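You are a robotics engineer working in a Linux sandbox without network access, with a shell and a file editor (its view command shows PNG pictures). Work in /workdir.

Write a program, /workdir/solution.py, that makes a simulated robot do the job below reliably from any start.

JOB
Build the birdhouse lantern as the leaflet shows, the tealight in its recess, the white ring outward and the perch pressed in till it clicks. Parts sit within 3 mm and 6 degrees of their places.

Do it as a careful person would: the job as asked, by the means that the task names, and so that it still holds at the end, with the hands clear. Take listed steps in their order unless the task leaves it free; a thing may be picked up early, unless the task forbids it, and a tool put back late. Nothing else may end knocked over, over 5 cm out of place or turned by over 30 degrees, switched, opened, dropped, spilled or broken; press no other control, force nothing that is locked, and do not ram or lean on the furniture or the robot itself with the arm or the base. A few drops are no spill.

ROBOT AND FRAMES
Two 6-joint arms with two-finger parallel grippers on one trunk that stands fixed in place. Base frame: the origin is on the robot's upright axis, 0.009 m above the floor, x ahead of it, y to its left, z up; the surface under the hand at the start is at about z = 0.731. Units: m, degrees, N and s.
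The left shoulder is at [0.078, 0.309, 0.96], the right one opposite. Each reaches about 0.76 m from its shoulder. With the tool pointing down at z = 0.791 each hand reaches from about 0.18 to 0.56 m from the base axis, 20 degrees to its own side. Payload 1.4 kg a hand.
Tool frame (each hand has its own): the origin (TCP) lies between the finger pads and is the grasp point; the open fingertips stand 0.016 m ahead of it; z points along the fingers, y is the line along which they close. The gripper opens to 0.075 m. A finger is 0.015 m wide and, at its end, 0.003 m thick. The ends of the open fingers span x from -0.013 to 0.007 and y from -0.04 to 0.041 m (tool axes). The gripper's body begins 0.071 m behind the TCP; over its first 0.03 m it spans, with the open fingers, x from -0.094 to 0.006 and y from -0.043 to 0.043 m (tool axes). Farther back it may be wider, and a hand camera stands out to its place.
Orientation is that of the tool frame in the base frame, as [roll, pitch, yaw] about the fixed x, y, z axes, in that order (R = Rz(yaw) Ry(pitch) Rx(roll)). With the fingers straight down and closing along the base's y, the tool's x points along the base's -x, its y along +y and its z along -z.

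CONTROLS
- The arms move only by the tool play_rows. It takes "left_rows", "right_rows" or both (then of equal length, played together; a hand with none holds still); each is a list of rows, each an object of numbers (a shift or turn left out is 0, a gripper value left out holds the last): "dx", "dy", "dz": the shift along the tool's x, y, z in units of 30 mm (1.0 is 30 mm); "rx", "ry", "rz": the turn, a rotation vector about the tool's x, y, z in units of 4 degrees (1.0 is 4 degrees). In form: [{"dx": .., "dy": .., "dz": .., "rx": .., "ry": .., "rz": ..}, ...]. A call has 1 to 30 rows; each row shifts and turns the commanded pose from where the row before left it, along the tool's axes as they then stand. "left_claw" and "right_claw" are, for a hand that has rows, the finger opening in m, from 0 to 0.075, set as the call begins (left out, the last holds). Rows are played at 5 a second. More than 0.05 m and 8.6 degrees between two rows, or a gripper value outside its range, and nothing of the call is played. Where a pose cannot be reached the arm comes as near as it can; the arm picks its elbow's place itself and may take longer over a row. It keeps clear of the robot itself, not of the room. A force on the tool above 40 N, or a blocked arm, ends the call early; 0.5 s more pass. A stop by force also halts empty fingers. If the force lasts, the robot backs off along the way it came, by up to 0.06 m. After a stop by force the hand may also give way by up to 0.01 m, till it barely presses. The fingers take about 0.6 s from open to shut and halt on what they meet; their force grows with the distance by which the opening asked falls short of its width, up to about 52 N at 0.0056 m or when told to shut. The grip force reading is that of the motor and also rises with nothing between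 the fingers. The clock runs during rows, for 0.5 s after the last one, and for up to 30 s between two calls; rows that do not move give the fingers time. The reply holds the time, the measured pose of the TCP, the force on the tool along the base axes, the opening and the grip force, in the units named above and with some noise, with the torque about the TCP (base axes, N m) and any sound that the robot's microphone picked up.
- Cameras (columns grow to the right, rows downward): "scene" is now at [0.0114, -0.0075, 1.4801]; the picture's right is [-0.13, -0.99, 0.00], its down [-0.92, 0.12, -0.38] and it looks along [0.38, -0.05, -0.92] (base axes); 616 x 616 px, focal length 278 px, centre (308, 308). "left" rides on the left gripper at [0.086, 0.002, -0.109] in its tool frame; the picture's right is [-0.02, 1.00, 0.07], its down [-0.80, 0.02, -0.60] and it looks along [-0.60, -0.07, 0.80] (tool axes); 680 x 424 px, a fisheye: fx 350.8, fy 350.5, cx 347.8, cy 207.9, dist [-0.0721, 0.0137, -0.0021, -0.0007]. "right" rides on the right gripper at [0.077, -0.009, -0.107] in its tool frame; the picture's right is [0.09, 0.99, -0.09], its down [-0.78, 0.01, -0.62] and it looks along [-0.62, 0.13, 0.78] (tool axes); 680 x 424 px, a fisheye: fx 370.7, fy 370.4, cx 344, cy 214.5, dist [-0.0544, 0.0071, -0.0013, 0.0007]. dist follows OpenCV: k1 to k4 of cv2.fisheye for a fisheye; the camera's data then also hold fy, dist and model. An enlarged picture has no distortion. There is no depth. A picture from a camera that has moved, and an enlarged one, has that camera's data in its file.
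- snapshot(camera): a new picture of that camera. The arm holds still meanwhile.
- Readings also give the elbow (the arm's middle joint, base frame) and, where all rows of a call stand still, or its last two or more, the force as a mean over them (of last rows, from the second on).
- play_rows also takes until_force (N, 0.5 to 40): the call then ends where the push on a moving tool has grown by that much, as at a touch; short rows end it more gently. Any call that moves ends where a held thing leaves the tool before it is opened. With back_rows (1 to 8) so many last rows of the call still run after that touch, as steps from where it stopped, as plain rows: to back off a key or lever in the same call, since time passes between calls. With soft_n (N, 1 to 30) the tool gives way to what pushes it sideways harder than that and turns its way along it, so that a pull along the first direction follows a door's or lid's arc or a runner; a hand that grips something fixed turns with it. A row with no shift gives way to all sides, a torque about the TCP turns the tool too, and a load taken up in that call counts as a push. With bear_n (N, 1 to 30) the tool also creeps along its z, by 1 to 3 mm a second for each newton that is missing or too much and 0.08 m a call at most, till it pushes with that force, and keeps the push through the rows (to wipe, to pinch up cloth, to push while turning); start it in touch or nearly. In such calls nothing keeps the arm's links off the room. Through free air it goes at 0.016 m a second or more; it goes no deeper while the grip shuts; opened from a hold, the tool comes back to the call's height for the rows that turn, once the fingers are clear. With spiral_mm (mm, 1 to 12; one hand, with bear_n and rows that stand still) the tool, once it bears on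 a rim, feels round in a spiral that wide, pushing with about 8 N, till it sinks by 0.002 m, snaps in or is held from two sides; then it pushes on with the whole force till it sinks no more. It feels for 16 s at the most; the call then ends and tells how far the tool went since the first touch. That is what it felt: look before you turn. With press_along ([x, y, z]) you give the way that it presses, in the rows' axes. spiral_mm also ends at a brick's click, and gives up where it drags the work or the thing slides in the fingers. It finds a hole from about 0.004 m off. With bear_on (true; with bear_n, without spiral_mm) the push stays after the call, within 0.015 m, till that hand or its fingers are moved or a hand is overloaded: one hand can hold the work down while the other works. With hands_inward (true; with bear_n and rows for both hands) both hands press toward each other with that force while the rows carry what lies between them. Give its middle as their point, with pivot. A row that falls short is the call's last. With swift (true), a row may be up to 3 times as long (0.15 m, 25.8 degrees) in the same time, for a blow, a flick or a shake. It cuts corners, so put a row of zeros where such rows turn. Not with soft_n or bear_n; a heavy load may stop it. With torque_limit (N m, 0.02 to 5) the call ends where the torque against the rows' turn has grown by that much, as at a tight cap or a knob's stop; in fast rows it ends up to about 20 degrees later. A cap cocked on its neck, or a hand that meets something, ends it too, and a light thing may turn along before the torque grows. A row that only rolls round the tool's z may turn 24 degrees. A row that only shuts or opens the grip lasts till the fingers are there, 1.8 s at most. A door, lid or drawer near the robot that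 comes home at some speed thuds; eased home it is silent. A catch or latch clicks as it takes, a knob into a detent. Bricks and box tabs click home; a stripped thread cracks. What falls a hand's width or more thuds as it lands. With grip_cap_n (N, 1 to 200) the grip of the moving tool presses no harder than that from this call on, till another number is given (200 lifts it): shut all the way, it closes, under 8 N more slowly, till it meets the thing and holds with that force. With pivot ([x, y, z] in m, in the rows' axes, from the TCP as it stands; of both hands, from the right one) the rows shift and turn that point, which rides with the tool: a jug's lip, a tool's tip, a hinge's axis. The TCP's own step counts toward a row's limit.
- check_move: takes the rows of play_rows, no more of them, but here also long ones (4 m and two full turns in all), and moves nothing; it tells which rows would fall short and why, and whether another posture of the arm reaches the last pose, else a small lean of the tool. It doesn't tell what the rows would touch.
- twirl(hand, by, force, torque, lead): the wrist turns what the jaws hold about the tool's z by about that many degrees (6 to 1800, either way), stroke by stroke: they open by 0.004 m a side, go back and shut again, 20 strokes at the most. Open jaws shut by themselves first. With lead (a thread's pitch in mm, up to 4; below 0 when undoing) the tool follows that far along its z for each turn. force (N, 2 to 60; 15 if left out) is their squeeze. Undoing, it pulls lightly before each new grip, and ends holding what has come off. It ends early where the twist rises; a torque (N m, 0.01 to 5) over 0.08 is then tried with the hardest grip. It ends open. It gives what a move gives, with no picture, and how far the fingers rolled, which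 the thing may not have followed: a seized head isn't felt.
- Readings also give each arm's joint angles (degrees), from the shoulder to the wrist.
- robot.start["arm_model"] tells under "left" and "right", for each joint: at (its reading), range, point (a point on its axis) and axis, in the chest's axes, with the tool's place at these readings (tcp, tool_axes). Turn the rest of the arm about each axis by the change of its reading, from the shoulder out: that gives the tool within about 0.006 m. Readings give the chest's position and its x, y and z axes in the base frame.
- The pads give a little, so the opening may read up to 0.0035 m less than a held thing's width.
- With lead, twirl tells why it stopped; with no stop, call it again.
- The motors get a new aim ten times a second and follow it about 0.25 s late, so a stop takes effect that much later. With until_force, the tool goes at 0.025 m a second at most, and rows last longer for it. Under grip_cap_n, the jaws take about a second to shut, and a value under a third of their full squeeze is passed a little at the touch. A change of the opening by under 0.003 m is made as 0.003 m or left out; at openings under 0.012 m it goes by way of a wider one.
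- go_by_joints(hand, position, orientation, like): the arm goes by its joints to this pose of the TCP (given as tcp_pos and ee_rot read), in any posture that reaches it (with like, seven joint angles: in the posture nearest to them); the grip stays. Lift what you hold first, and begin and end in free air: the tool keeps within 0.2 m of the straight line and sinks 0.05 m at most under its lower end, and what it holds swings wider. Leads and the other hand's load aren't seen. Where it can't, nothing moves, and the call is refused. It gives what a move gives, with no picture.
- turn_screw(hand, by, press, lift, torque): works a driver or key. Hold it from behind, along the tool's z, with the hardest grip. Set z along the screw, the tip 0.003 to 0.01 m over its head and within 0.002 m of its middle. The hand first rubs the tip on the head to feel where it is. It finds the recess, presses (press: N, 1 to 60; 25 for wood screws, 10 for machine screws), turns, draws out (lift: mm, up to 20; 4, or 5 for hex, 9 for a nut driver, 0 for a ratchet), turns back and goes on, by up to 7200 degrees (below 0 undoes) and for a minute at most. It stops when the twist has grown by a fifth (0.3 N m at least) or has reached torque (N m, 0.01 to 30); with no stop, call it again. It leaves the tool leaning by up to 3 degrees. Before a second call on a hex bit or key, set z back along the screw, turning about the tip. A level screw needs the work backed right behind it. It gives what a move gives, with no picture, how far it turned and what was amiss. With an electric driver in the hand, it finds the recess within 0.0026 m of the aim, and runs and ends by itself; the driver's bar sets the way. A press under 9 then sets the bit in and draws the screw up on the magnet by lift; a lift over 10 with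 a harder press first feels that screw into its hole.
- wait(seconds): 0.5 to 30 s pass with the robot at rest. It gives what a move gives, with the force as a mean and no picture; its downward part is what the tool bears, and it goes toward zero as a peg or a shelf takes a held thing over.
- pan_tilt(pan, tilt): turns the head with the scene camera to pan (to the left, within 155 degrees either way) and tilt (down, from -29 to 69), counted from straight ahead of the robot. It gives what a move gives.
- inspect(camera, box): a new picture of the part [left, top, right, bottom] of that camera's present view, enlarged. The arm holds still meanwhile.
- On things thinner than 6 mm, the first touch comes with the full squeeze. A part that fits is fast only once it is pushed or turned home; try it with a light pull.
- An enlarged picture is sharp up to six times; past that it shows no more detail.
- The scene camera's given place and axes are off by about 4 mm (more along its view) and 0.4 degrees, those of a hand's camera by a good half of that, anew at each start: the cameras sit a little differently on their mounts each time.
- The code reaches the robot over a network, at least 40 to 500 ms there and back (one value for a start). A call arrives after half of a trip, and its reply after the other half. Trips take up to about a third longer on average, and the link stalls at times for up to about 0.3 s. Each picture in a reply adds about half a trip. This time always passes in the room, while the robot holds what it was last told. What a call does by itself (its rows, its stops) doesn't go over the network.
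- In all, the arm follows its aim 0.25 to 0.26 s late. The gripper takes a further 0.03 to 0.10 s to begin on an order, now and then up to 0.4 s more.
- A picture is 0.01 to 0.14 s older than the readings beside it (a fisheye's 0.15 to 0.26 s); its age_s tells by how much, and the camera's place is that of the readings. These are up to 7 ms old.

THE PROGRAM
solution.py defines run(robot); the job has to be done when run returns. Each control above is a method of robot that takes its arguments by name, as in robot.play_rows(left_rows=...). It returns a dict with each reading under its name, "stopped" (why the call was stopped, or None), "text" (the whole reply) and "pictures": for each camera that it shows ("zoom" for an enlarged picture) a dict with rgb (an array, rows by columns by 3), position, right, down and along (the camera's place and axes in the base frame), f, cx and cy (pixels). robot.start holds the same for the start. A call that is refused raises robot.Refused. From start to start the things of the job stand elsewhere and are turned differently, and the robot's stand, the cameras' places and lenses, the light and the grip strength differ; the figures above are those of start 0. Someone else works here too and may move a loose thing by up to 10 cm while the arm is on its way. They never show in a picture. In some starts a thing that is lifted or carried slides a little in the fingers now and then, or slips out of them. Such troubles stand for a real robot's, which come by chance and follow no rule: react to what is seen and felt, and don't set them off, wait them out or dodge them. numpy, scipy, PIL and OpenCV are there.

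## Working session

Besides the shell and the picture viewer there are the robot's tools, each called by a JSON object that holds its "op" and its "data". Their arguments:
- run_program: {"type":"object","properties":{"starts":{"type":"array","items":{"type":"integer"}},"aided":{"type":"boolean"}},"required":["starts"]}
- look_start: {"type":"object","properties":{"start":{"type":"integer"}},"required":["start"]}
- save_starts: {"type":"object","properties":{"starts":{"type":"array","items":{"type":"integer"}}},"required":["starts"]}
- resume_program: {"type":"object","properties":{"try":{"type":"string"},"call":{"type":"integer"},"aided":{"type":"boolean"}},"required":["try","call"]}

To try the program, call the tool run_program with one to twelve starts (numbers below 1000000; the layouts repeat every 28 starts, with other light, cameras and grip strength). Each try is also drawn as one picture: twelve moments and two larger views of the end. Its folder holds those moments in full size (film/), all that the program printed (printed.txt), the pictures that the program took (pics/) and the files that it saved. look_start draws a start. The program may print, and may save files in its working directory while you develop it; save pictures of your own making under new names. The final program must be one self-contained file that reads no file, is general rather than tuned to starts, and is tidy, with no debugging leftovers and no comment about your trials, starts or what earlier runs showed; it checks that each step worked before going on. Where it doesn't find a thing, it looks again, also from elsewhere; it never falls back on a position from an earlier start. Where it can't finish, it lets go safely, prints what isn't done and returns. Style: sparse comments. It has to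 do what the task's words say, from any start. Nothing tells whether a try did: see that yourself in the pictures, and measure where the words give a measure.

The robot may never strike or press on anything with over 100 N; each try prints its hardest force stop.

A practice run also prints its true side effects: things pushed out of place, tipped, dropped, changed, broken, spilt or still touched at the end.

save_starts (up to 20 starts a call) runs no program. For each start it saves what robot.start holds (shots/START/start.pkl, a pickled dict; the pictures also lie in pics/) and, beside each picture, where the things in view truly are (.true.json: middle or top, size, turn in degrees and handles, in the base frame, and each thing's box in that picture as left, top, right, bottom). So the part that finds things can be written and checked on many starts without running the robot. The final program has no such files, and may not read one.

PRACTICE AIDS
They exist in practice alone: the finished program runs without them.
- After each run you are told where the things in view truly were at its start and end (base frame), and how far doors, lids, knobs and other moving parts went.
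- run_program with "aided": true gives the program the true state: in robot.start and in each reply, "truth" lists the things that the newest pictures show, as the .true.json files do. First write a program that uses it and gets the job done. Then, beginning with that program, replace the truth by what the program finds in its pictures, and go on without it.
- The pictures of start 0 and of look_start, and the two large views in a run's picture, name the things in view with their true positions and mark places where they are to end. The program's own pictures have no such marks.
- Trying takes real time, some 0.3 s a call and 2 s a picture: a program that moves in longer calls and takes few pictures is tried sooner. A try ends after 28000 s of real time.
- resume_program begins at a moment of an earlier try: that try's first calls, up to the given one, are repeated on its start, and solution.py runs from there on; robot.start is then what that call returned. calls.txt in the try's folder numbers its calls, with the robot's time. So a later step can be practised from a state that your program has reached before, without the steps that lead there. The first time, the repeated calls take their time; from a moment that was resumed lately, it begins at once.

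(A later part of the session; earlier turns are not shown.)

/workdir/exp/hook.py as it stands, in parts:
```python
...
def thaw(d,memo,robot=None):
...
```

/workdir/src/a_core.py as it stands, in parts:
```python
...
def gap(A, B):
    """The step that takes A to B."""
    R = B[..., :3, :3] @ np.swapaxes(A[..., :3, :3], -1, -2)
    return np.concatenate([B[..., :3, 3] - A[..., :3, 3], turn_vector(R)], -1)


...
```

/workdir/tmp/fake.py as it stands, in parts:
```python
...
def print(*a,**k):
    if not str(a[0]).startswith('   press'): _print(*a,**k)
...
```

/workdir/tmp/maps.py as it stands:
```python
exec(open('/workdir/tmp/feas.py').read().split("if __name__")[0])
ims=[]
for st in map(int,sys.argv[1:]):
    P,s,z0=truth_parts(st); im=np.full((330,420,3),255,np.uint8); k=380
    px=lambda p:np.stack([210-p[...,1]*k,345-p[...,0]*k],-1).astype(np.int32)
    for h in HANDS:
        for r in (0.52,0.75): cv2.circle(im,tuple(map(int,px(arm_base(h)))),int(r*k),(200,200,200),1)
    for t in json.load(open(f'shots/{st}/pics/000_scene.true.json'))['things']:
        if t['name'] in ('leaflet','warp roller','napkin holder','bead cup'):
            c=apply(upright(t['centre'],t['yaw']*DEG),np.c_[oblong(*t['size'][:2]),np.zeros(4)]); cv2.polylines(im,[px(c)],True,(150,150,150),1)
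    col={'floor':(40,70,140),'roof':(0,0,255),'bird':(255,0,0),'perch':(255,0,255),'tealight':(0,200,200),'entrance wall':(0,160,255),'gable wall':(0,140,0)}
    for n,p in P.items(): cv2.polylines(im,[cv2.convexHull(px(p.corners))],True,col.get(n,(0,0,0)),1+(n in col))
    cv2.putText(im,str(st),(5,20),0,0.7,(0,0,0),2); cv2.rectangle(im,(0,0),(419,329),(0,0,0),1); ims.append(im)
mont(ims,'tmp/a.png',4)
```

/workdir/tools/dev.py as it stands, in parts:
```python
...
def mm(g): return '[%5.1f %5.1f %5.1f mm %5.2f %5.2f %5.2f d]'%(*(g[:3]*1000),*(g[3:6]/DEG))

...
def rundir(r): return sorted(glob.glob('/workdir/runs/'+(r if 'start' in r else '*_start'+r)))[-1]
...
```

```bash
cd /workdir && cat src/g_site.py; cat > tools/roofs.py <<'E'
exec(open('/workdir/tools/dev.py').read())
for r in sys.argv[1:]:
    job=thaw(pickle.load(open(rundir(r)+'/end.pkl','rb')),{})
    print(r,*[p.kind[:3]+mm(gap(p.home,p.seat)) for p in job.site.parts if p.home is not None and p.kind in('roof','bird','gable wall','entrance wall')])
E
python3 tools/roofs.py 2 6 9 10 11 15
```

```text
# ---------------------------------------------------------------- keeping track of the bench

SEEN, GONE = 0.42, 0.3


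def leeway(part, factor=1.0):
    """How far a part may have strayed since it was last seen, as a covariance."""
    if part.held:
        return part.doubt([3, 0.4, 3, 0.9, 3.6, 0.9] if factor > 1 else [0.05] * 6, part.parent.T)
    if part.parent is None:
        swing = 0.08 / norm(part.shape.high - part.shape.low)
        return spread_of(part, np.array([1.5, 1.5, 2, *[0.6 + swing] * 3] if part.askew else [1, 1, 0, 0, 0, swing]) * factor)
    sigmas = {"post": (0.3, 0.3, 0.05, 0.25, 0.25, 2), "tealight": (0.5, 0.5, 0.1, 0.1, 0.1, 0),
              "bird": (0.3, 0.3, 0.2, 1, 1, 2), "perch": (0.3, 0.2, 0.2, 2, 1, 1), "roof": (1, 1, 0.4, 0.3, 0.7, 0.7)}
    return part.doubt(np.array(sigmas.get(part.kind, (0.8, 0.3, 0.1, 0.7, 0.1, 0.4))) * factor)


class Site:
    """The robot and what it knows of the bench."""

    def __init__(self, robot):
        self.robot, self.head = robot, View.of(robot.start["pictures"]["scene"])
        self.errors = Errors(self.head.origin)
        self.arms = tuple(Arm(hand, robot, self.errors) for hand in HANDS)
        self.arms[0].other, self.arms[1].other = self.arms[::-1]
        self.level, self.scale = 0.74, 1.0
        self.parts, self.plate, self.leaflets, self.clutter = [], Part("plate", np.eye(4)), [], []
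        self.first_survey, self.first_places = None, {}

    @property
    def things(self):
        return [*self.parts, *self.leaflets, self.plate]

    @property
    def standing(self):
        return [thing for thing in self.things if not thing.held]

    def all_of(self, kind):
        return [part for part in self.parts if part.kind == kind]

    def riders(self, body):
        return [part for part in self.parts if body in part.chain]

    def on_bench(self, points):
        """Whether the points lie over the stretch of the bench that the kit was spread on."""
        corners = np.concatenate([part.corners for part in self.first_places.values()])
        return Delaunay((corners[:, None, :2] + ring(0.03, sides=4)).reshape(-1, 2)).find_simplex(points[..., :2]) >= 0

    def rescale(self, factor):
        eye = self.head.origin
        for part in (*self.parts, *self.leaflets, *self.first_places.values()):
            if part.held:
                part.put(shifted(part.T, (part.origin - part.parent.lens.origin) * (factor - 1)))
                part.scale *= factor
            else:
                part.rescale(factor, eye)
        self.level, self.scale = eye[2] + (self.level - eye[2]) * factor, self.scale * factor

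    def enlarge(self, arm, box):
        """An enlarged picture from the arm's camera, or with no arm from the scene camera."""
        picture = self.robot.inspect(camera=arm.hand if arm else "scene", box=[int(v) for v in box])["pictures"]["zoom"]
        return arm.mounted(picture) if arm else View.of(picture)

    def picture(self, arm, points, focus=()):
        """An enlarged picture of the points, as far as they are near those of the focus."""
        lens = arm.lens if arm else self.head
        uv = np.clip(lens.project(points), 0, lens.size)
        if len(focus):
            inner = lens.project(focus)
            uv = np.clip(uv, inner.min(0) - 90, inner.max(0) + 90)
        half = np.clip(np.ptp(uv, axis=0).max() / 2 + (36 if arm else 7), lens.size[0] / 12, lens.size[1] / 2)
        middle = np.clip((uv.min(0) + uv.max(0)) / 2, half, lens.size - half)
        return self.enlarge(arm, np.r_[middle - half, middle + half])

    def calibrate(self, arm):
        """Finds how the hand's camera truly sits, from its view of the fingers."""
        tracks = []
        for opening in (0.02, WIDE_OPEN):
            arm.grip(opening)
            view = self.picture(arm, apply(arm.T, grid([0], (-0.05, 0.05), (-0.01, 0.02))))
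            view = View(np.uint8(np.sqrt(view.rgb * 255.0)), view.seat, view.f, view.centre, None, view.parent)
            tracks += [Track(view, part, [part]) for part in hand_parts(arm.opening, arm)[:2]]
        fit(tracks, {arm.mount: arm.mount.doubt([2, 2, 3, 0.25, 0.25, 0.25], arm.lens.T)}, (2, 2, 1.5, 1, 0.6, 0.3, 0.2))

    def tracks(self, view, parts):
        blockers = [*self.things, *self.arms]
        return [t for part in parts if len((t := Track(view, part, blockers)).edges)]

    def look(self, parts, arms, scene=True, unsure=(), touching=False):
        """Fits the parts and the arms' poses to new pictures. Gives each part's likeness, if it is in sight.

        The parts in unsure are searched for some millimetres around; the others show where the cameras are.
        The poses of arms that are touching something hold only till they are next reckoned.
        """
        views = []
        for arm in [None] * scene + list(arms):
            tracks = self.tracks(arm.lens if arm else self.head, parts)
            if sum(t.extent for t in tracks) > (0.02 if arm else 0.07):
                points = [t.part.place(t.edges[:, 0]) for t in tracks]
                focus = [p for t, own in zip(tracks, points) if t.part in unsure for p in own]
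                views.append(self.picture(arm, np.concatenate(points), focus))
        return self.study(views, parts, unsure, touching)

    def reckon(self):
        for arm in self.arms:
            arm.reckon()

    def study(self, views, parts, unsure, touching=False):
        for part in parts:
            if part.home is not None:
                part.seat = nudged(part.home, gap(part.home, part.seat) / 2)
        before = self.errors.expect(self.arms)
        play = block_diag(*(arm.backlash() * (touching and arm.squeezing) for arm in self.arms))
        doubts = {self.arms: before + play} | {part: leeway(part, 3 if part in unsure else 1) for part in parts}
        focus = pose(np.mean([part.middle for part in parts], 0))
        doubts |= {view: view.doubt([0.2, 0.2, 2, 0.3, 0.3, 0], focus) for view in views if not view.parent}
        homes = {body: body.seat for body in (*self.arms, *parts, *views)}
        views = [view for view in views if self.register(view, parts, unsure, doubts, homes)]
        for part in unsure:
            self.seek(part, views, doubts[part])
            homes[part] = part.seat
        tracks = [t for view in views for t in self.tracks(view, parts)]
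        after = fit(tracks, doubts, (1.2, 0.7, 0.4, 0.3), homes)[:12, :12]
        likenesses = {part: max(likeness([t]) for t in own) for part in parts
                      if (own := [t for t in tracks if t.part is part and t.extent > 0.02])}
        if not touching:
            self.errors.learn(self.arms, before, after)
            self.rescale(self.errors.take_scale())
            self.reckon()
        for part in parts:
            if part.kind in FACINGS and part.home is None and FACINGS[part.kind](part, views, [*self.things, *self.arms]):
                raise Surprise(f"the {part.kind} faces another way")
        return likenesses

    def register(self, view, parts, unsure, doubts, homes):
        """Lines a picture up with the parts that stand still in it. Tells whether it can be used."""
        arm = view.chain[-1] if view.parent else None
        outside = [p for p in parts if arm not in p.chain and (arm or not p.held)]
        anchors = [p for p in outside if p not in unsure] or [p for p in outside if not p.askew]
        if not anchors:
            return True
        body = arm or anchors[0].chain[-1]
        doubt = body.doubt([2, 2, 0, 0, 0, 1], pose(anchors[0].middle))
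        if arm:
            k = 6 * self.arms.index(arm)
            doubt = doubt + doubts[self.arms][k:k + 6, k:k + 6]
        for factor in (1, 4):
            search(view, anchors, body, doubt * factor, [*self.things, *self.arms])
            tracks = self.tracks(view, anchors)
            fit(tracks, {body: doubt * factor}, (2, 1.2, 0.7), homes)
            if likeness(tracks) > SEEN:
                return True
            body.seat = homes[body]
        return False

    def seek(self, part, views, doubt):
        """Searches each picture for the part and keeps the pose that suits them all best."""
        starts, trials = [(1, 0, part.seat), (12, 0.1, part.seat)], []
        if part.held:
            starts += [(12, 0.18, pose(Z * 0.008, turn(Y * swivel * DEG)) @ shifted(part.seat, -Z * 0.008))
                       for swivel in (40, -40, 80, -80)]
        for (factor, handicap, home), view in [(starts[0], None), *itertools.product(starts, views)]:
            if factor > 1 and best_first(trials)[0][0] > 0.66:
                break
            part.seat = home
            if view:
                search(view, [part], part, doubt * factor, [*self.things, *self.arms], 100 if factor == 1 else 70)
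            tracks = [t for v in views for t in self.tracks(v, [part])]
            fit(tracks, {part: doubt * factor}, (1.5, 0.9, 0.5), {part: home})
            trials.append((likeness(tracks) - handicap, part.seat))
            if all(track.support > 0.87 for track in tracks):
                break
        part.seat = best_first(trials)[0][1]

    def survey(self):
        """New pictures of the whole bench."""
        wide = self.head = View.of(self.robot.snapshot(camera="scene")["pictures"]["scene"])
        corners = wide.centre + grid((-0.6, -0.21, 0.18), (-0.4, -0.01)) * wide.f
        tiles = [self.enlarge(None, np.r_[corner, corner + 0.42 * wide.f]) for corner in corners]
        return Survey(overhead([wide, *tiles]), tiles, self.level, [*self.leaflets, self.plate, *self.arms])

    def find_kit(self):
        """Finds the parts, with the head turned to either side if need be."""
        pan, tilt = self.robot.start["head pan, tilt"]
        for aside in (14, -14, None):
            survey = self.first_survey = self.survey()
            try:
                self.parts, self.leaflets = survey.kit(self.head)
                break
            except Trouble:
                if aside is None:
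                    raise
                self.robot.pan_tilt(pan=pan + aside, tilt=tilt)
        self.clutter, self.scale = [Clutter(survey)], self.parts[0].scale
        self.first_places = {part: part.at(part.T) for part in self.parts if not part.parent and not part.lost}

    def recheck(self):
        """Surveys the bench anew. What has gone from its place counts as lost."""
        survey, seated = self.survey(), []
        for root in [part for part in self.parts if not part.parent and not part.lost]:
            riders = [part for part in self.riders(root) if part is not root]
            if survey.follow(root, riders):
                seated += [part for part in riders if part.kind not in ("tealight", "perch")]
            elif root.kind in RESTS and survey.openness(root) > 0.5:
                root.lose()
                continue
            survey.blockers += [root, *riders]
        for part in seated:
            probe = copy.copy(part)
            if survey.openness(probe) > 0.7 and survey.match(probe, [3, 1, 1, 3, 1, 3]) < GONE:
                survey.blockers.remove(part)
                part.lose()
        return survey

    def glance(self, arm):
        """Surveys of what the arm's camera sees to either side."""
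        blockers, (width, height) = [*(thing for thing in self.things if not thing.lost), *self.arms], arm.lens.size
        views = [self.enlarge(arm, (left, 0, left + 0.9 * height, 0.9 * height)) for left in (0, width - 0.9 * height)]
        return [Survey(view, [view], self.level, blockers) for view in views]
2 gab[-0.1 0.0 0.0 | -0.1 -0.0 -0.0] ent[-0.3 -0.4 0.0 | -0.6 0.0 0.5] roo[1.1 0.3 0.3 | -0.2 0.2 0.9] bir[0.0 -0.5 0.7 | 0.0 -0.8 -0.2]
6 gab[-0.0 0.0 -0.0 | -0.1 -0.0 0.0] ent[-0.2 -0.3 0.1 | -1.2 -0.0 0.2] roo[0.0 1.4 0.4 | -0.0 -0.0 -0.1] bir[0.5 -0.1 0.9 | -0.6 -1.2 0.1]
9 gab[0.1 -0.7 0.1 | 0.0 -0.0 -0.1] ent[0.0 0.0 -0.0 | -0.1 0.0 0.0] roo[-1.0 1.1 0.7 | 0.3 -0.5 0.1] bir[0.5 1.4 0.4 | 1.7 -1.2 -0.6]
10 gab[0.1 -0.3 0.0 | 0.6 0.0 0.6] ent[-0.5 0.1 -0.0 | -0.2 -0.0 0.1] roo[0.7 -3.2 0.3 | -0.1 -0.3 -0.3] bir[-0.2 -0.0 0.7 | 0.3 0.7 0.0]
11 gab[-0.1 0.0 -0.0 | -0.1 -0.0 -0.0] ent[0.5 -0.1 0.1 | -0.4 0.0 0.7] roo[0.7 0.4 0.4 | -0.2 0.4 0.1]
15 gab[-0.0 0.1 -0.0 | -0.2 -0.0 0.0] ent[0.5 -0.3 0.0 | -1.2 0.0 0.3] roo[1.0 3.0 0.5 | -0.1 0.2 -0.3] bir[0.1 0.4 0.8 | 0.4 -0.8 0.7]
```

```bash
cd /workdir && cat src/f_find.py; sed -n '/^class Part/,$p' src/c_kit.py src/b_shape.py src/d_fit.py | head -90
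```

```text
# ---------------------------------------------------------------- finding things on the bench

# the colour by which a thing is spotted, and the width of that patch (m)
PATCHES = {"floor": ("brown", 0.12), "roof": ("red", 0.12), "bird": ("blue", 0.022), "perch": ("red", 0.015),
           "tealight": ("white", 0.034), "gable wall": ("green", 0.06), "entrance wall": ("yellow", 0.06),
           "low wall": ("teal", 0.06)}
FLAT = [(90, 0, 0), (-90, 0, 0)]
RESTS = (dict.fromkeys(("tealight", "perch"), [(0, 0, 0)]) | dict.fromkeys(WALLS, FLAT[:1])
         | dict.fromkeys(("post", "roof", "bird"), [(0, 0, 0), *FLAT]))
HALF_TURN = np.diag([-1.0, -1, 1, 1])
FINE = (2, 1.2, 0.7, 0.4)
FOUND, SURE = 0.48, 0.7


def overhead(views, f=700):
    """Joins pictures of the scene camera into one that looks straight down."""
    right = unit(views[0].T[:3, 0] * (1, 1, 0))
    R, size = np.column_stack([right, np.cross(-Z, right), -Z]), (int(1.8 * f), int(1.25 * f))
    centre, rgb = (size[0] / 2, size[1] + 0.12 * f), np.zeros((*size[::-1], 3), np.uint8)

    def lens(focal, middle):
        return np.array([[focal, 0, middle[0]], [0, focal, middle[1]], [0, 0, 1]])

    for view in views:
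        H = lens(f, centre) @ R.T @ view.T[:3, :3] @ np.linalg.inv(lens(view.f[0], view.centre))
        cv2.warpPerspective(view.rgb, H, size, rgb, borderMode=cv2.BORDER_TRANSPARENT)
    return View(rgb, pose(views[0].origin, R), f, centre)


def likeness(tracks):
    """How well fitted tracks agree with their pictures in edges and in colour, from 0 to 1."""
    tracks = [t for t in tracks if len(t.edges)]
    total = sum(t.extent for t in tracks)
    return sum(t.support * (0.4 + 0.6 * t.paint()) * t.extent for t in tracks) / (total + 0.005)


def spread_of(part, sigmas):
    """A doubt along the part's own axes if it has a seat, and along those of the bench if it lies free."""
    return part.doubt(sigmas, None if part.parent else pose(part.middle))


def best_first(scored):
    return sorted(scored, key=lambda entry: -entry[0])


def surest(scored, name):
    if not scored or best_first(scored)[0][0] < FOUND:
        raise Trouble(f"the {name} is not in sight")
    return best_first(scored)[0][1:]


def on_face(leaflet, across=range(-200, 201, 20), up=range(20, 301, 20)):
    return leaflet.place(grid(across, up, [0]) @ LEAFLET_FACE / 1000)


def colours_at(view, points):
    return sample(view.rgb, view.project(points)[None])[0]


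def print_marks(view, leaflet):
    """How much a leaflet's face looks like paper with a bold title, from 0 to 1."""
    paper = np.median(colours_at(view, on_face(leaflet)), 0) + 1
    rim = np.mean(norm(colours_at(view, on_face(leaflet, up=(14, 150, 286))) / paper - 1) < 0.25)
    title = colours_at(view, on_face(leaflet, range(-200, 0, 2), (298, 303, 308))).reshape(5, -1, 3)
    ink = np.median((title.max(-1) < 0.72 * paper.max()).mean(1))
    return min(ink / 0.25, (1 - ink) / 0.2, 1) * min(rim / 0.7, 1) * (paper.min() > 0.68 * paper.max())


def find_leaflets(view, level, shown):
    """The leaflets, which stand side by side. They hide neither each other nor the things that are shown."""
    found, leaflets = [], []
    for u, v, swing in grid(np.linspace(0.06, 0.94, 9), np.linspace(0.3, 0.55, 4), (-45, -15, 15, 45)):
        foot = view.on_level(view.size * (u, v), level)
        part = Part("leaflet", upright(foot, np.arctan2(foot[1], foot[0]) + (swing - 90) * DEG))
        found.append((search(view, [part], part, part.doubt([40, 40, 20, 0, 0, 7]), (), 60), part))
    found = [(search(view, [p], p, p.doubt([12, 12, 20, 0, 0, 3]), (), 130) * print_marks(view, p), p)
             for _, p in best_first(found)[:60]]
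    for score, part in best_first(found):
        part.rescale((view.origin[2] - level) / (view.origin[2] - part.origin[2]), view.origin)
        apart = all(abs(p.local(part.origin)[0]) > 0.44 for p in leaflets) and norm(part.origin[:2]) > 0.5
        marks = np.concatenate([(p.middle + 4 * p.corners) / 5 for p in shown] + [on_face(p) for p in leaflets])
        plain = view.sees(part.middle) and not part.hides(marks, view.origin).any()
        if score > 0.26 and apart and plain:
            leaflets.append(part)
    return leaflets


def resting(kind, scale):
    """The poses in which a part can lie on the bench, the usual one first."""
    R = turn(np.array(RESTS[kind]) * DEG)
    ends = SHAPES[kind].edges[:, 0] + np.array([1, -1])[:, None, None] * SHAPES[kind].edges[:, 1]
    return pose(-(ends.reshape(-1, 3) @ R[:, 2].T).min(0)[:, None] * Z * scale, R)


def in_sight(view, points, blockers):
    hidden = np.any([blocker.hides(points.reshape(-1, 3), view.origin) for blocker in blockers], 0)
    return view.sees(points) & ~hidden.reshape(points.shape[:-1])


def face_ring(wall, views, blockers):
    """Turns the entrance wall round if the pictures show its white ring on the other face. Tells whether it did."""
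    votes = 0.0
    for view in views:
        facing = -unit(wall.local(view.origin) - Z * 0.072)[1]
        band, paint = (wall.place(np.c_[ring(size, (0, 72)), np.full(24, 2.6 * np.sign(facing))] @ SIDEWAYS / 1000)
                       for size in (35, 52))
        shown = in_sight(view, band, blockers) & view.sees(paint)
        band, paint = (sample(view.rgb, view.project(points)[None]) for points in (band, paint))
        shown &= paint_map(paint, "yellow")[0] > 0.5
        pale = band[0].min(1) / (band[0].max(1) + 1.0) - paint[0].min(1) / (paint[0].max(1) + 1.0)
        votes += (np.where(pale > 0.2, 1, -1) * shown).sum() * facing * (abs(facing) * view.density(wall.middle) > 300)
    if votes < -0.5:
        wall.seat = wall.seat @ HALF_TURN
    return votes < -0.5


def face_grooves(post, views, blockers):
    """Turns a post by quarters till its grooves are where the pictures so far show them. Tells whether it did."""
    across = np.array([-6.2, 6.2, -1.6, -0.8, 0, 0.8, 1.6])[:, None]
    for view, face in itertools.product(views, (X, Y, -X, -Y)):
        stripe = np.linspace(6 * Z, 74 * Z, 12) + 10.3 * face
        notch = np.linspace(7 * face, 8.6 * face, 3) + 80.3 * Z
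        for line, normal in ((stripe, face), (notch, Z)):
            facing = unit(post.local(view.origin) - line[1] / 1000) @ normal
            if facing > max(0.25, 500 / view.density(post.middle)):
                points = post.place((line[:, None] + across * np.cross(Z, face)) / 1000)
                colours = sample(view.rgb, view.project(points))[in_sight(view, points, blockers).all(1)] + 8.0
                contrast = abs(np.log(colours[:, 2:, None] / colours[:, None, :2])).mean(-1).min(-1).max(-1)
                post.signs = post.signs + face * np.clip(contrast / 0.24 - 1, -1, 1).sum()
    turns = turn(np.arange(4)[:, None] * Z * np.pi / 2)
    k = (turns @ (X + Y) @ post.signs + (2, 0, 0, 0)).argmax()
    post.seat, post.signs = post.seat @ pose(R=turns[k]), post.signs @ turns[k]
    return k > 0


FACINGS = {"post": face_grooves, "entrance wall": face_ring}


class Clutter:
    """The brightly painted pieces of other kits that a survey shows, taken as low lumps."""

    def __init__(self, survey):
        view, self.top = survey.map.shrunk(0.25), survey.level + 0.034
        painted = paint_map(view.rgb, "red") + paint_map(view.rgb, "teal") > 0.9
        points = view.on_level(np.argwhere(painted)[:, ::-1], survey.level + 0.015)
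        for blocker, offset in itertools.product(survey.blockers, np.c_[ring(0.02, sides=5), np.full(5, -0.014)]):
            points = points[~blocker.hides(points + offset, view.origin) & (blocker.distance(points) > 0.015)]
        self.tree = KDTree(points[:, :2])

    def distance(self, points):
        found = points[..., 2] - self.top
        low = found < 0.03
        found[low] = np.maximum(found[low], self.tree.query(points[low, :2], distance_upper_bound=0.07)[0] - 0.004)
        return found


class Survey:
    """A map of the bench and sharper tiles of it, all seen from one point, in which things are found."""

    def __init__(self, whole, tiles, level, blockers, unchanged=None):
        self.map, self.tiles, self.level, self.blockers, self.unchanged = whole, tiles, level, list(blockers), unchanged

    def same_as(self, other, part):
        """Whether the other survey shows the same as this one where the part would be."""
        points = 0.8 * part.place(part.shape.points) + 0.2 * part.middle
        now, then = (sample(survey.map.colours, survey.map.project(points)[None])[0] for survey in (self, other))
        return np.mean((norm(now - then) < 14) & in_sight(self.map, points, self.blockers)) > 0.7

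    def refine(self, part, sigmas, others=(), riders=()):
        group = [part, *riders]
        tracks = [Track(tile, member, [*group, *others, *self.blockers]) for tile in self.tiles for member in group]
        fit(tracks, {part: spread_of(part, sigmas)}, FINE)
        return likeness(tracks)

    def match(self, part, sigmas, riders=()):
        """Fits a thing, with what rides on it, from within these spreads. Gives their likeness."""
        search(self.map, [part, *riders], part, spread_of(part, sigmas), [part, *riders, *self.blockers], 90)
        return self.refine(part, np.minimum(sigmas, 3), (), riders)

    def openness(self, part):
        """A factor that is below 1 for a match that would be mostly hidden."""
        shown = sum(Track(tile, part, [part, *self.blockers]).extent for tile in self.tiles)
        return min(1.5 * shown / max(Track(self.map, part, [part]).extent, 2 * norm(part.shape.high - part.shape.low)), 1)

    def seeds(self, part):
        """Shifts that would put the part on each patch of its colour, and their spread (mm)."""
        if part.kind in PATCHES:
            (colour, width), chart = PATCHES[part.kind], chart_of(self.map, 0.5)
            uv = 2 * chart.patches(colour, width * chart.view.f[0] / (self.map.origin[2] - self.level))
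            mark, spread = part.place(part.shape.edges[part.shape.colours == colour, 0].mean(0)), 6 + 150 * width
            count = 120 if colour == "white" else 14
        else:
            uv = grid(*(np.arange(60, n, 120) for n in self.map.size))
            mark, spread, count = part.middle, 25, len(uv)
        spots = self.map.on_level(uv, mark[2])
        near = np.min([norm((spots - arm_base(hand))[:, :2]) for hand in HANDS], 0) < 0.8
        return spots[near & in_sight(self.map, spots + Z * 0.02, self.blockers)][:count] - mark, spread

    def distinct(self, found, count=8):
        kept = []
        for _, part in best_first(found):
            if len(kept) < count and all(norm(part.corners - p.corners).max() > 0.006 for p in kept):
                if not (self.unchanged and self.unchanged(part)):
                    kept.append(part)
        return kept

    def rate(self, part, sigmas):
        score = self.refine(part, sigmas)
        if part.kind in FACINGS and FACINGS[part.kind](part, self.tiles, [part, *self.blockers]):
            score = self.refine(part, sigmas)
        return score * self.openness(part), part

    def find(self, kind, scale, rests=(np.eye(4),), rise=0):
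        """Matches for a thing of that kind in one of these resting poses, each with its likeness, the best first."""
        found = []
        for rest, yaw in [(T, yaw) for T in rests for yaw in range(0, 360 if lean_of(T) else SYMMETRY.get(kind, 360), 30)]:
            model = Part(kind, upright(Z * self.level, yaw * DEG) @ rest, scale)
            shifts, spread = self.seeds(model)
            for shift in shifts:
                part = model.at(shifted(model.T, shift))
                found.append((search(self.map, [part], part, spread_of(part, [spread, spread, rise, 0, 0, 7]), [part], 70), part))
        return best_first(self.rate(part, [3, 3, rise, 0, 0, 4]) for part in self.distinct(found))

    def settle(self, part):
        """Moves a match along the line of sight till it rests on the bench or on something there."""
        shifts = np.arange(0.08, -0.25, -0.002)[:, None] * unit(part.middle - self.map.origin)
        points = part.place(part.shape.points) + shifts[:, None]
        gaps = np.min([points[..., 2] - self.level] + [b.distance(points) + 0.002 for b in self.blockers], (0, 2))
        part.put(shifted(part.T, shifts[(gaps > -0.001).argmax()]))

    def find_askew(self, near):
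        """Matches that lie any way up, about where this one is."""
        found, centre, reach = [], near.shape.corners.mean(0) * near.scale, 130 * norm(near.shape.high - near.shape.low)
        for R in Rotation.random(400, 0).as_matrix():
            part = near.at(pose(near.middle - R @ centre, R))
            found.append((search(self.map, [part], part, spread_of(part, [reach, reach, 0, 9, 9, 9]), [part], 36), part))
        matches = self.distinct(found, 16)
        for part in matches:
            part.askew = True
            for sigmas in ([4, 4, 4, 5, 5, 5], [2, 2, 2, 2, 2, 2]):
                self.settle(part)
                self.match(part, sigmas)
            self.settle(part)
        return [self.rate(part, [1, 1, 1, 2, 2, 2]) for part in matches]

    def sightings(self, part):
        """Batches of matches for a lost part: in its rack or old place, resting on the bench, and lying anyhow."""
        for haunt in part.haunts:
            match = Part(part.kind, haunt.seat, part.scale, haunt.parent)
            sigmas = [4, 0.3, 0, 4, 0, 0.5] if haunt.parent and part.kind in WALLS else [2, 2, 0, 0, 0, 4]
            if haunt.parent and haunt.chain[-1].kind == "floor":
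                match, sigmas = part.at(haunt.T), [4, 4, 8, 4, 4, 4]
                match.askew = True
            self.match(match, sigmas)
            yield [self.rate(match, np.minimum(sigmas, 1))]
        level = self.find(part.kind, part.scale, resting(part.kind, part.scale))
        yield level
        for k, (_, match) in enumerate(level):
            if all(norm(match.middle - other.middle) > 0.05 for _, other in level[:k]):
                yield [(score - 0.06, askew) for score, askew in self.find_askew(match)]

    def follow(self, root, riders):
        """Whether a thing is seen where it was. A rack or the floor is followed up to a hand's length."""
        home, trials = root.seat, [(FOUND, root.seat)]
        for spread, swing, yaw in [(3, 2, 0)] + [(40, 10, yaw) for yaw in (0, 40, -40) if root.kind not in RESTS]:
            if best_first(trials)[0][0] < SURE:
                root.seat = home @ upright(0 * Z, yaw * DEG)
                trials.append((self.match(root, [spread, spread, 0, 0, 0, swing], riders), root.seat))
        score, root.seat = best_first(trials)[0]
        return score > FOUND

    def post_rack(self, scale):
        """The rack and its posts, each turned as its grooves show."""
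        found = []
        for (_, match), yaw in itertools.product(self.find("post rack", scale), (0, np.pi)):
            rack = match.at(match.T @ upright(0 * Z, yaw))
            posts = [Part("post", spot(x, y, 16, 0, scale), scale, rack) for x, y in RACK_SOCKETS]
            found.append((np.mean([self.refine(post, [1, 1, 0, 0, 0, 4], [rack, *posts]) for post in posts]), rack, posts))
        rack, posts = surest(found, "post rack")
        for post in posts:
            face_grooves(post, self.tiles, [rack, *posts, *self.blockers])
            self.refine(post, [0.5, 0.5, 0.5, 0, 0, 3], [rack, *posts])
        return [rack, *posts]

    def wall_rack(self, scale):
        """The rack and its walls, the entrance wall turned as its white ring shows."""
        found = []
        for (_, gable), (x, y) in itertools.product(self.find("gable wall", scale, [pose(Z * 0.005)])[:2], RACK_SLOTS):
            rack = Part("wall rack", gable.T @ inverse(spot(x, y, 5, 0, scale)), scale)
            order = (("gable wall", x, y), ("entrance wall", -x, y), ("low wall", x, -y), ("low wall", -x, -y))
            parts = [rack] + [Part(kind, spot(a, b, 5, 0, scale), scale, rack) for kind, a, b in order]
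            found.append((search(self.map, parts, rack, rack.doubt([8, 8, 0, 0, 0, 4], gable.T), parts, 130), parts))
        for _, parts in best_first(found)[:1]:
            self.refine(parts[0], [3, 3, 0, 0, 0, 2], parts)
            for wall in parts[1:]:
                search(self.map, [wall], wall, wall.doubt([4, 0.3, 0, 3, 0, 0.5]), parts)
            found = [(np.mean([self.refine(wall, [2, 0.4, 0, 2, 0, 0.7], parts) for wall in parts[1:]]), parts)]
        (parts,) = surest(found, "wall rack")
        face_ring(parts[2], self.tiles, parts)
        return parts

    def kit(self, wide):
        """All of the kit, the floor first, and the leaflets. A loose part that isn't found counts as lost."""
        eye, (floor,) = self.map.origin, surest(self.find("floor", 1.0, rise=35), "floor")
        floor.rescale((eye[2] - self.level) / (eye[2] - floor.origin[2]), eye)
        parts = [floor, *self.wall_rack(floor.scale)]
        leaflets = find_leaflets(wide, self.level, parts)
        self.blockers += parts + leaflets
        parts += self.post_rack(floor.scale)
        self.blockers += parts[-5:]
        for kind in ("roof", "bird", "perch", "tealight"):
            matches = self.find(kind, floor.scale, resting(kind, floor.scale)[:1])
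            score, part = matches[0] if matches else (0, Part(kind, np.eye(4), floor.scale))
            part.lost = score < FOUND
            parts.append(part)
            self.blockers.append(part)
        return parts, leaflets
class Part(Body):
    """A thing in the room. Its shape has the nominal size, which scale turns into the real one."""

    def __init__(self, kind, seat, scale=1.0, parent=None):
        super().__init__(seat, parent)
        self.kind, self.shape, self.scale = kind, SHAPES[kind], scale
        self.home, self.haunts, self.signs, self.lost, self.askew = None, [], np.zeros(3), False, False

    @property
    def held(self):
        return isinstance(self.parent, Arm)

    def lodge(self, parent, seat, home=None):
        """Gives the part a new place. The old one is noted as a haunt, where it may turn up again."""
        if self.held:
            self.parent.load = None
        elif not self.lost:
            self.haunts.append(Body(self.seat, self.parent))
        self.parent, self.seat, self.home, self.lost, self.askew = parent, seat, home, False, False
        if self.held:
            parent.load = self

    def lose(self, fall=0.0):
        self.lodge(None, shifted(self.T, -Z * fall))
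        self.lost = True

    def at(self, T):
        return Part(self.kind, T, self.scale)

    def rescale(self, factor, eye):
        """Changes size and distance together, so that the part looks the same from eye."""
        centre = np.zeros(3) if self.parent else eye
        self.seat, self.scale = shifted(self.seat, (self.seat[:3, 3] - centre) * (factor - 1)), self.scale * factor
        if self.home is not None:
            self.home = pose(self.home[:3, 3] * factor, self.home[:3, :3])

    def place(self, local):
        return apply(self.T, np.asarray(local) * self.scale)

    def local(self, points):
        T = self.T
        return (points - T[:3, 3]) @ (T[:3, :3] / self.scale)

    def distance(self, points, within=0.09):
        """Distances to the surface, as far as they are within that range."""
        local = self.local(points)
        near = np.all((local > self.shape.low - within) & (local < self.shape.high + within), -1)
        found = np.full(near.shape, within)
        if near.any():
            found[near] = np.minimum(self.shape.distance(local[near]) * self.scale, within)
        return found

    def hides(self, points, eye):
        return self.shape.hides(self.local(points), self.local(eye))

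    @property
    def corners(self):
        return self.place(self.shape.corners)

    @property
    def middle(self):
        return self.corners.mean(0)


# ---------------------------------------------------------------- fitting shapes to pictures

# hue, its range (degrees), and the least and most saturation
COLOURS = {"red": (0, 16, 0.52, 1), "yellow": (45, 14, 0.62, 1), "green": (103, 25, 0.4, 1), "teal": (166, 24, 0.35, 1),
           "blue": (218, 18, 0.38, 1), "brown": (20, 13, 0.3, 0.62), "white": (0, 180, 0, 0.42)}


def paint_map(rgb, colour):
    hue, reach, pale, full = COLOURS[colour]
    h, s, v = np.moveaxis(cv2.cvtColor(rgb.astype(np.float32) / 255, cv2.COLOR_RGB2HSV), -1, 0)
    if colour == "white":
        return np.clip((full - s) / 0.35, 0, 1) * np.clip((v - 0.35) / 0.55, 0, 1)
    light = 0.78 if colour == "brown" else 1
    misses = [(abs(wrap(h - hue, 360)) - reach) / 10, (pale - s) / 0.12, (s - full) / 0.12, (0.15 - v) / 0.1, (v - light) / 0.2]
    return np.clip(1 - np.max(misses, 0), 0, 1)


def sample(image, uv):
    flat = uv.reshape(len(uv), -1, 2).astype(np.float32)
    values = cv2.remap(image, flat, None, cv2.INTER_LINEAR, borderMode=cv2.BORDER_REPLICATE)
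    return values.reshape(uv.shape[:-1] + image.shape[2:])


class Track:
    """The edges of one part that one picture should show."""
```

```bash
cd /workdir && cat tools/fake.sh tmp/fake.py; cat tools/maps.py | head -30; cat tools/ed.py
```

```text
#!/bin/bash
cd /workdir; python3 tmp/fake.py $(seq 0 13) "$@" > tmp/o1 2>&1 & python3 tmp/fake.py $(seq 14 27) "$@" > tmp/o2 2>&1; wait; cat tmp/o1 tmp/o2
"kinematic stand-in: fake.py [starts] [from=kind]"
exec(open('/workdir/tools/dev.py').read())
OUT=[]; W={'w':0}
class Fake:
    Refused=ZeroDivisionError
    def __init__(s,n):
        s.start=pickle.load(open(f'/workdir/shots/{n}/start.pkl','rb')); s.T={h:tool_of(s.start,h) for h in HANDS}; s.o={h:.075 for h in HANDS}; s.t=0
    def play_rows(s,**k):
        r={'stopped':None,'text':'heard: snap'}
        for h in HANDS:
            for row in k.get(h+'_rows',()):
                v=np.array(list(row.values())); assert norm(v[:3])*.03<=.05 and norm(v[3:])*4<=8.6,v
                s.T[h]=s.T[h]@pose(v[:3]*.03,turn(v[3:]*4*DEG)); s.t+=.2
                if joint_room(h,s.T[h])<-2*DEG and OUT[-1:]!=['LIMIT']: OUT.append('LIMIT')
            if h+'_claw' in k: s.o[h]=k[h+'_claw'] or (W['w'] or (s.o[h] if W['job'].site.arms[HANDS.index(h)].load else 0))
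            r|={h+'_tcp_pos':s.T[h][:3,3],h+'_ee_rot':Rotation.from_matrix(s.T[h][:3,:3]).as_euler('xyz',degrees=True),h+'_grip_width':s.o[h],h+'_wrist_force':[0,0,0],h+'_wrist_torque':[0,0,0]}
        return r
def make_job(s):
    job=W['job']=Job(Fake(s)); P,sc,z0=truth_parts(s); site=job.site; site.parts=list(P.values()); site.scale=sc; site.level=z0; job.floor=P['floor']
    for k,p in P.items():
        if p.kind=='post': p.ride(P['post rack'])
        if p.kind in WALLS: p.ride(P['wall rack'])
    f=f'/workdir/tmp/leaf{s}.pkl'
    if not os.path.exists(f): pickle.dump([(l.seat,l.scale) for l in find_leaflets(site.head,z0)],open(f,'wb'))
    site.leaflets=[Part('leaflet',*a) for a in pickle.load(open(f,'rb'))]
    if os.path.exists(f:=f'/workdir/tmp/clut{s}.pkl'): site.clutter=[object.__new__(Clutter)]; site.clutter[0].__dict__=pickle.load(open(f,'rb'))
    site.first_places={p:p.at(p.T) for p in site.parts if not p.parent}
    return job
def text(p):
    G=p.grasps.T[p.holds]; pit=lambda T:round(np.degrees(np.arctan2(-T[2,0],-T[2,2])))
    return '%s:%s%s%.1f(%d,%d%s%s)'%(p.part.kind[:2],p.arm.hand[0],'>'*len(p.meetings)+'_'*(not p.seat.parent),p.cost,pit(p.part.T@G[0]),pit(p.seat.T@G[-1]),(' sk%d/%d'%tuple(np.round(p.skew/DEG)) if p.skew.any() else '')+' EDGE'*int(p.part.kind in WALLS and p.grasps.widths[p.holds].max()>.01),' sl%d'%(p.slide*1000) if p.slide else '')
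Site.look=lambda s,parts,*a,**k:{p:1.0 for p in parts}
def pre(s,arm,part,grasps,k,*a): W['w']=grasps.widths[k]
wrap_method(Job,'take',pre,lambda *a:W.update(w=0))
wrap_method(Job,'fetch',lambda s,p:OUT.append(text(p) if p.cost>1.5 or 'all' in sys.argv else p.part.kind[0]))
Site.recheck=lambda *a:None
wrap_method(Job,'drag',lambda s,arm,root,T,shift:OUT.append('DRAG(%s %d %d)'%(root.kind[:3],*(shift[:2]*1000))))
wrap_method(Job,'tug',lambda s,a,r:r.T,lambda s,_,c,a,r:norm(g:=gap(c,r.T))>1e-4 and OUT.append('TUG(%d %d %d)'%(*(g[:2]*1000),g[5]/DEG)))
SAFE=[]
wrap_method(Planner,'safety',None,lambda s,r,*a:SAFE.append(r))
wrap_method(Planner,'route',lambda *a:SAFE.clear(),lambda s,r,c,arm,T:max(SAFE)<0 and OUT.append('tight%s%.0f'%(arm.hand[0],max(SAFE)*1000)))
_print=print
def print(*a,**k):
    if not str(a[0]).startswith('   press'): _print(*a,**k)
def teleport(job,kind):
    if kind=='entrance wall' and not job.front: job.front=min((1,-1),key=job.rehearse)
    part=([p for p in job.loose(kind) if isinstance(p.parent,Arm)] or job.loose(kind))[0]; seat=job.free_seats(kind)[0][0]
    part.parent,part.seat=seat.parent,seat.seat
    for a in job.site.arms: a.load=None
def reset(job):
    for a in job.site.arms:
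        a.aim=job.site.robot.T[a.hand]=tool_at(a.hand, np.array([82 * SIDE[a.hand], -20, 18, -20, 0, 0]) * DEG); a.note(job.site.robot.play_rows())
if __name__=='__main__':
  only=[a for a in sys.argv[1:] if not a.isdigit() and a!='all']
  for s in [int(a) for a in sys.argv[1:] if a.isdigit()] or range(28):
    job=make_job(s); OUT.clear(); t=time.time(); reset(job)
    while job.undone() and len(OUT)<40:
        kind=job.undone()[0]
        if only and kind[:3] not in only: teleport(job,kind); continue
        try: job.step(kind)
        except Trouble as e:
            OUT.append('<<%s>>'%str(e).upper()); teleport(job,kind); reset(job); job.planner.flops.clear()
    print(s,*OUT,'%.0fs'%(time.time()-t),flush=True)
exec(open('/workdir/tools/dev.py').read())
ims=[]
col={'floor':(60,80,140),'post rack':(120,190,220),'wall rack':(120,190,220),'post':(0,0,0),'low wall':(150,160,0),'gable wall':(0,140,0),'entrance wall':(0,200,255),'roof':(30,30,200),'bird':(255,80,0),'tealight':(150,150,150),'perch':(200,0,200)}
for s in [int(a) for a in sys.argv[1:]] or range(28):
    P,sc,z0=truth_parts(s); k=300; im=np.full((int(.66*k),int(1.36*k),3),255,'u1')
    px=lambda p:np.stack([(0.68-p[...,1])*k,(0.78-p[...,0])*k],-1).astype('i4')
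    for h in HANDS: cv2.circle(im,tuple(map(int,px(arm_base(h)))),int(.52*k),(200,200,200),1);cv2.circle(im,tuple(map(int,px(arm_base(h)))),int(.68*k),(220,220,220),1)
    for p in P.values():
        cv2.fillConvexPoly(im,cv2.convexHull(px(p.corners)),col[p.kind])
    f=P['floor']; a=px(f.place([[-.06,0,0],[.06,0,0]])); cv2.line(im,tuple(map(int,a[0])),tuple(map(int,a[1])),(255,255,255),2)
    for n,v in (('perch',[.05,0,0]),('bird',[.06,0,0]),('entrance wall',[0,-.03,0]),('roof',[0,.07,0])):
        a=px(P[n].place([[0,0,0],v])); cv2.line(im,tuple(map(int,a[0])),tuple(map(int,a[1])),(0,0,0),1)
    cv2.putText(im,str(s),(3,18),0,0.7,(0,0,0),2); im[-1]=0; im[:,-1]=0; ims.append(im)
mont(ims,'tmp/a.png',4)
def sub(path, old, new):
    path='/workdir/'+path if not path.startswith('/') else path
    s=open(path).read(); assert s.count(old)==1, (path, old[:80], s.count(old)); open(path,'w').write(s.replace(old,new))
```

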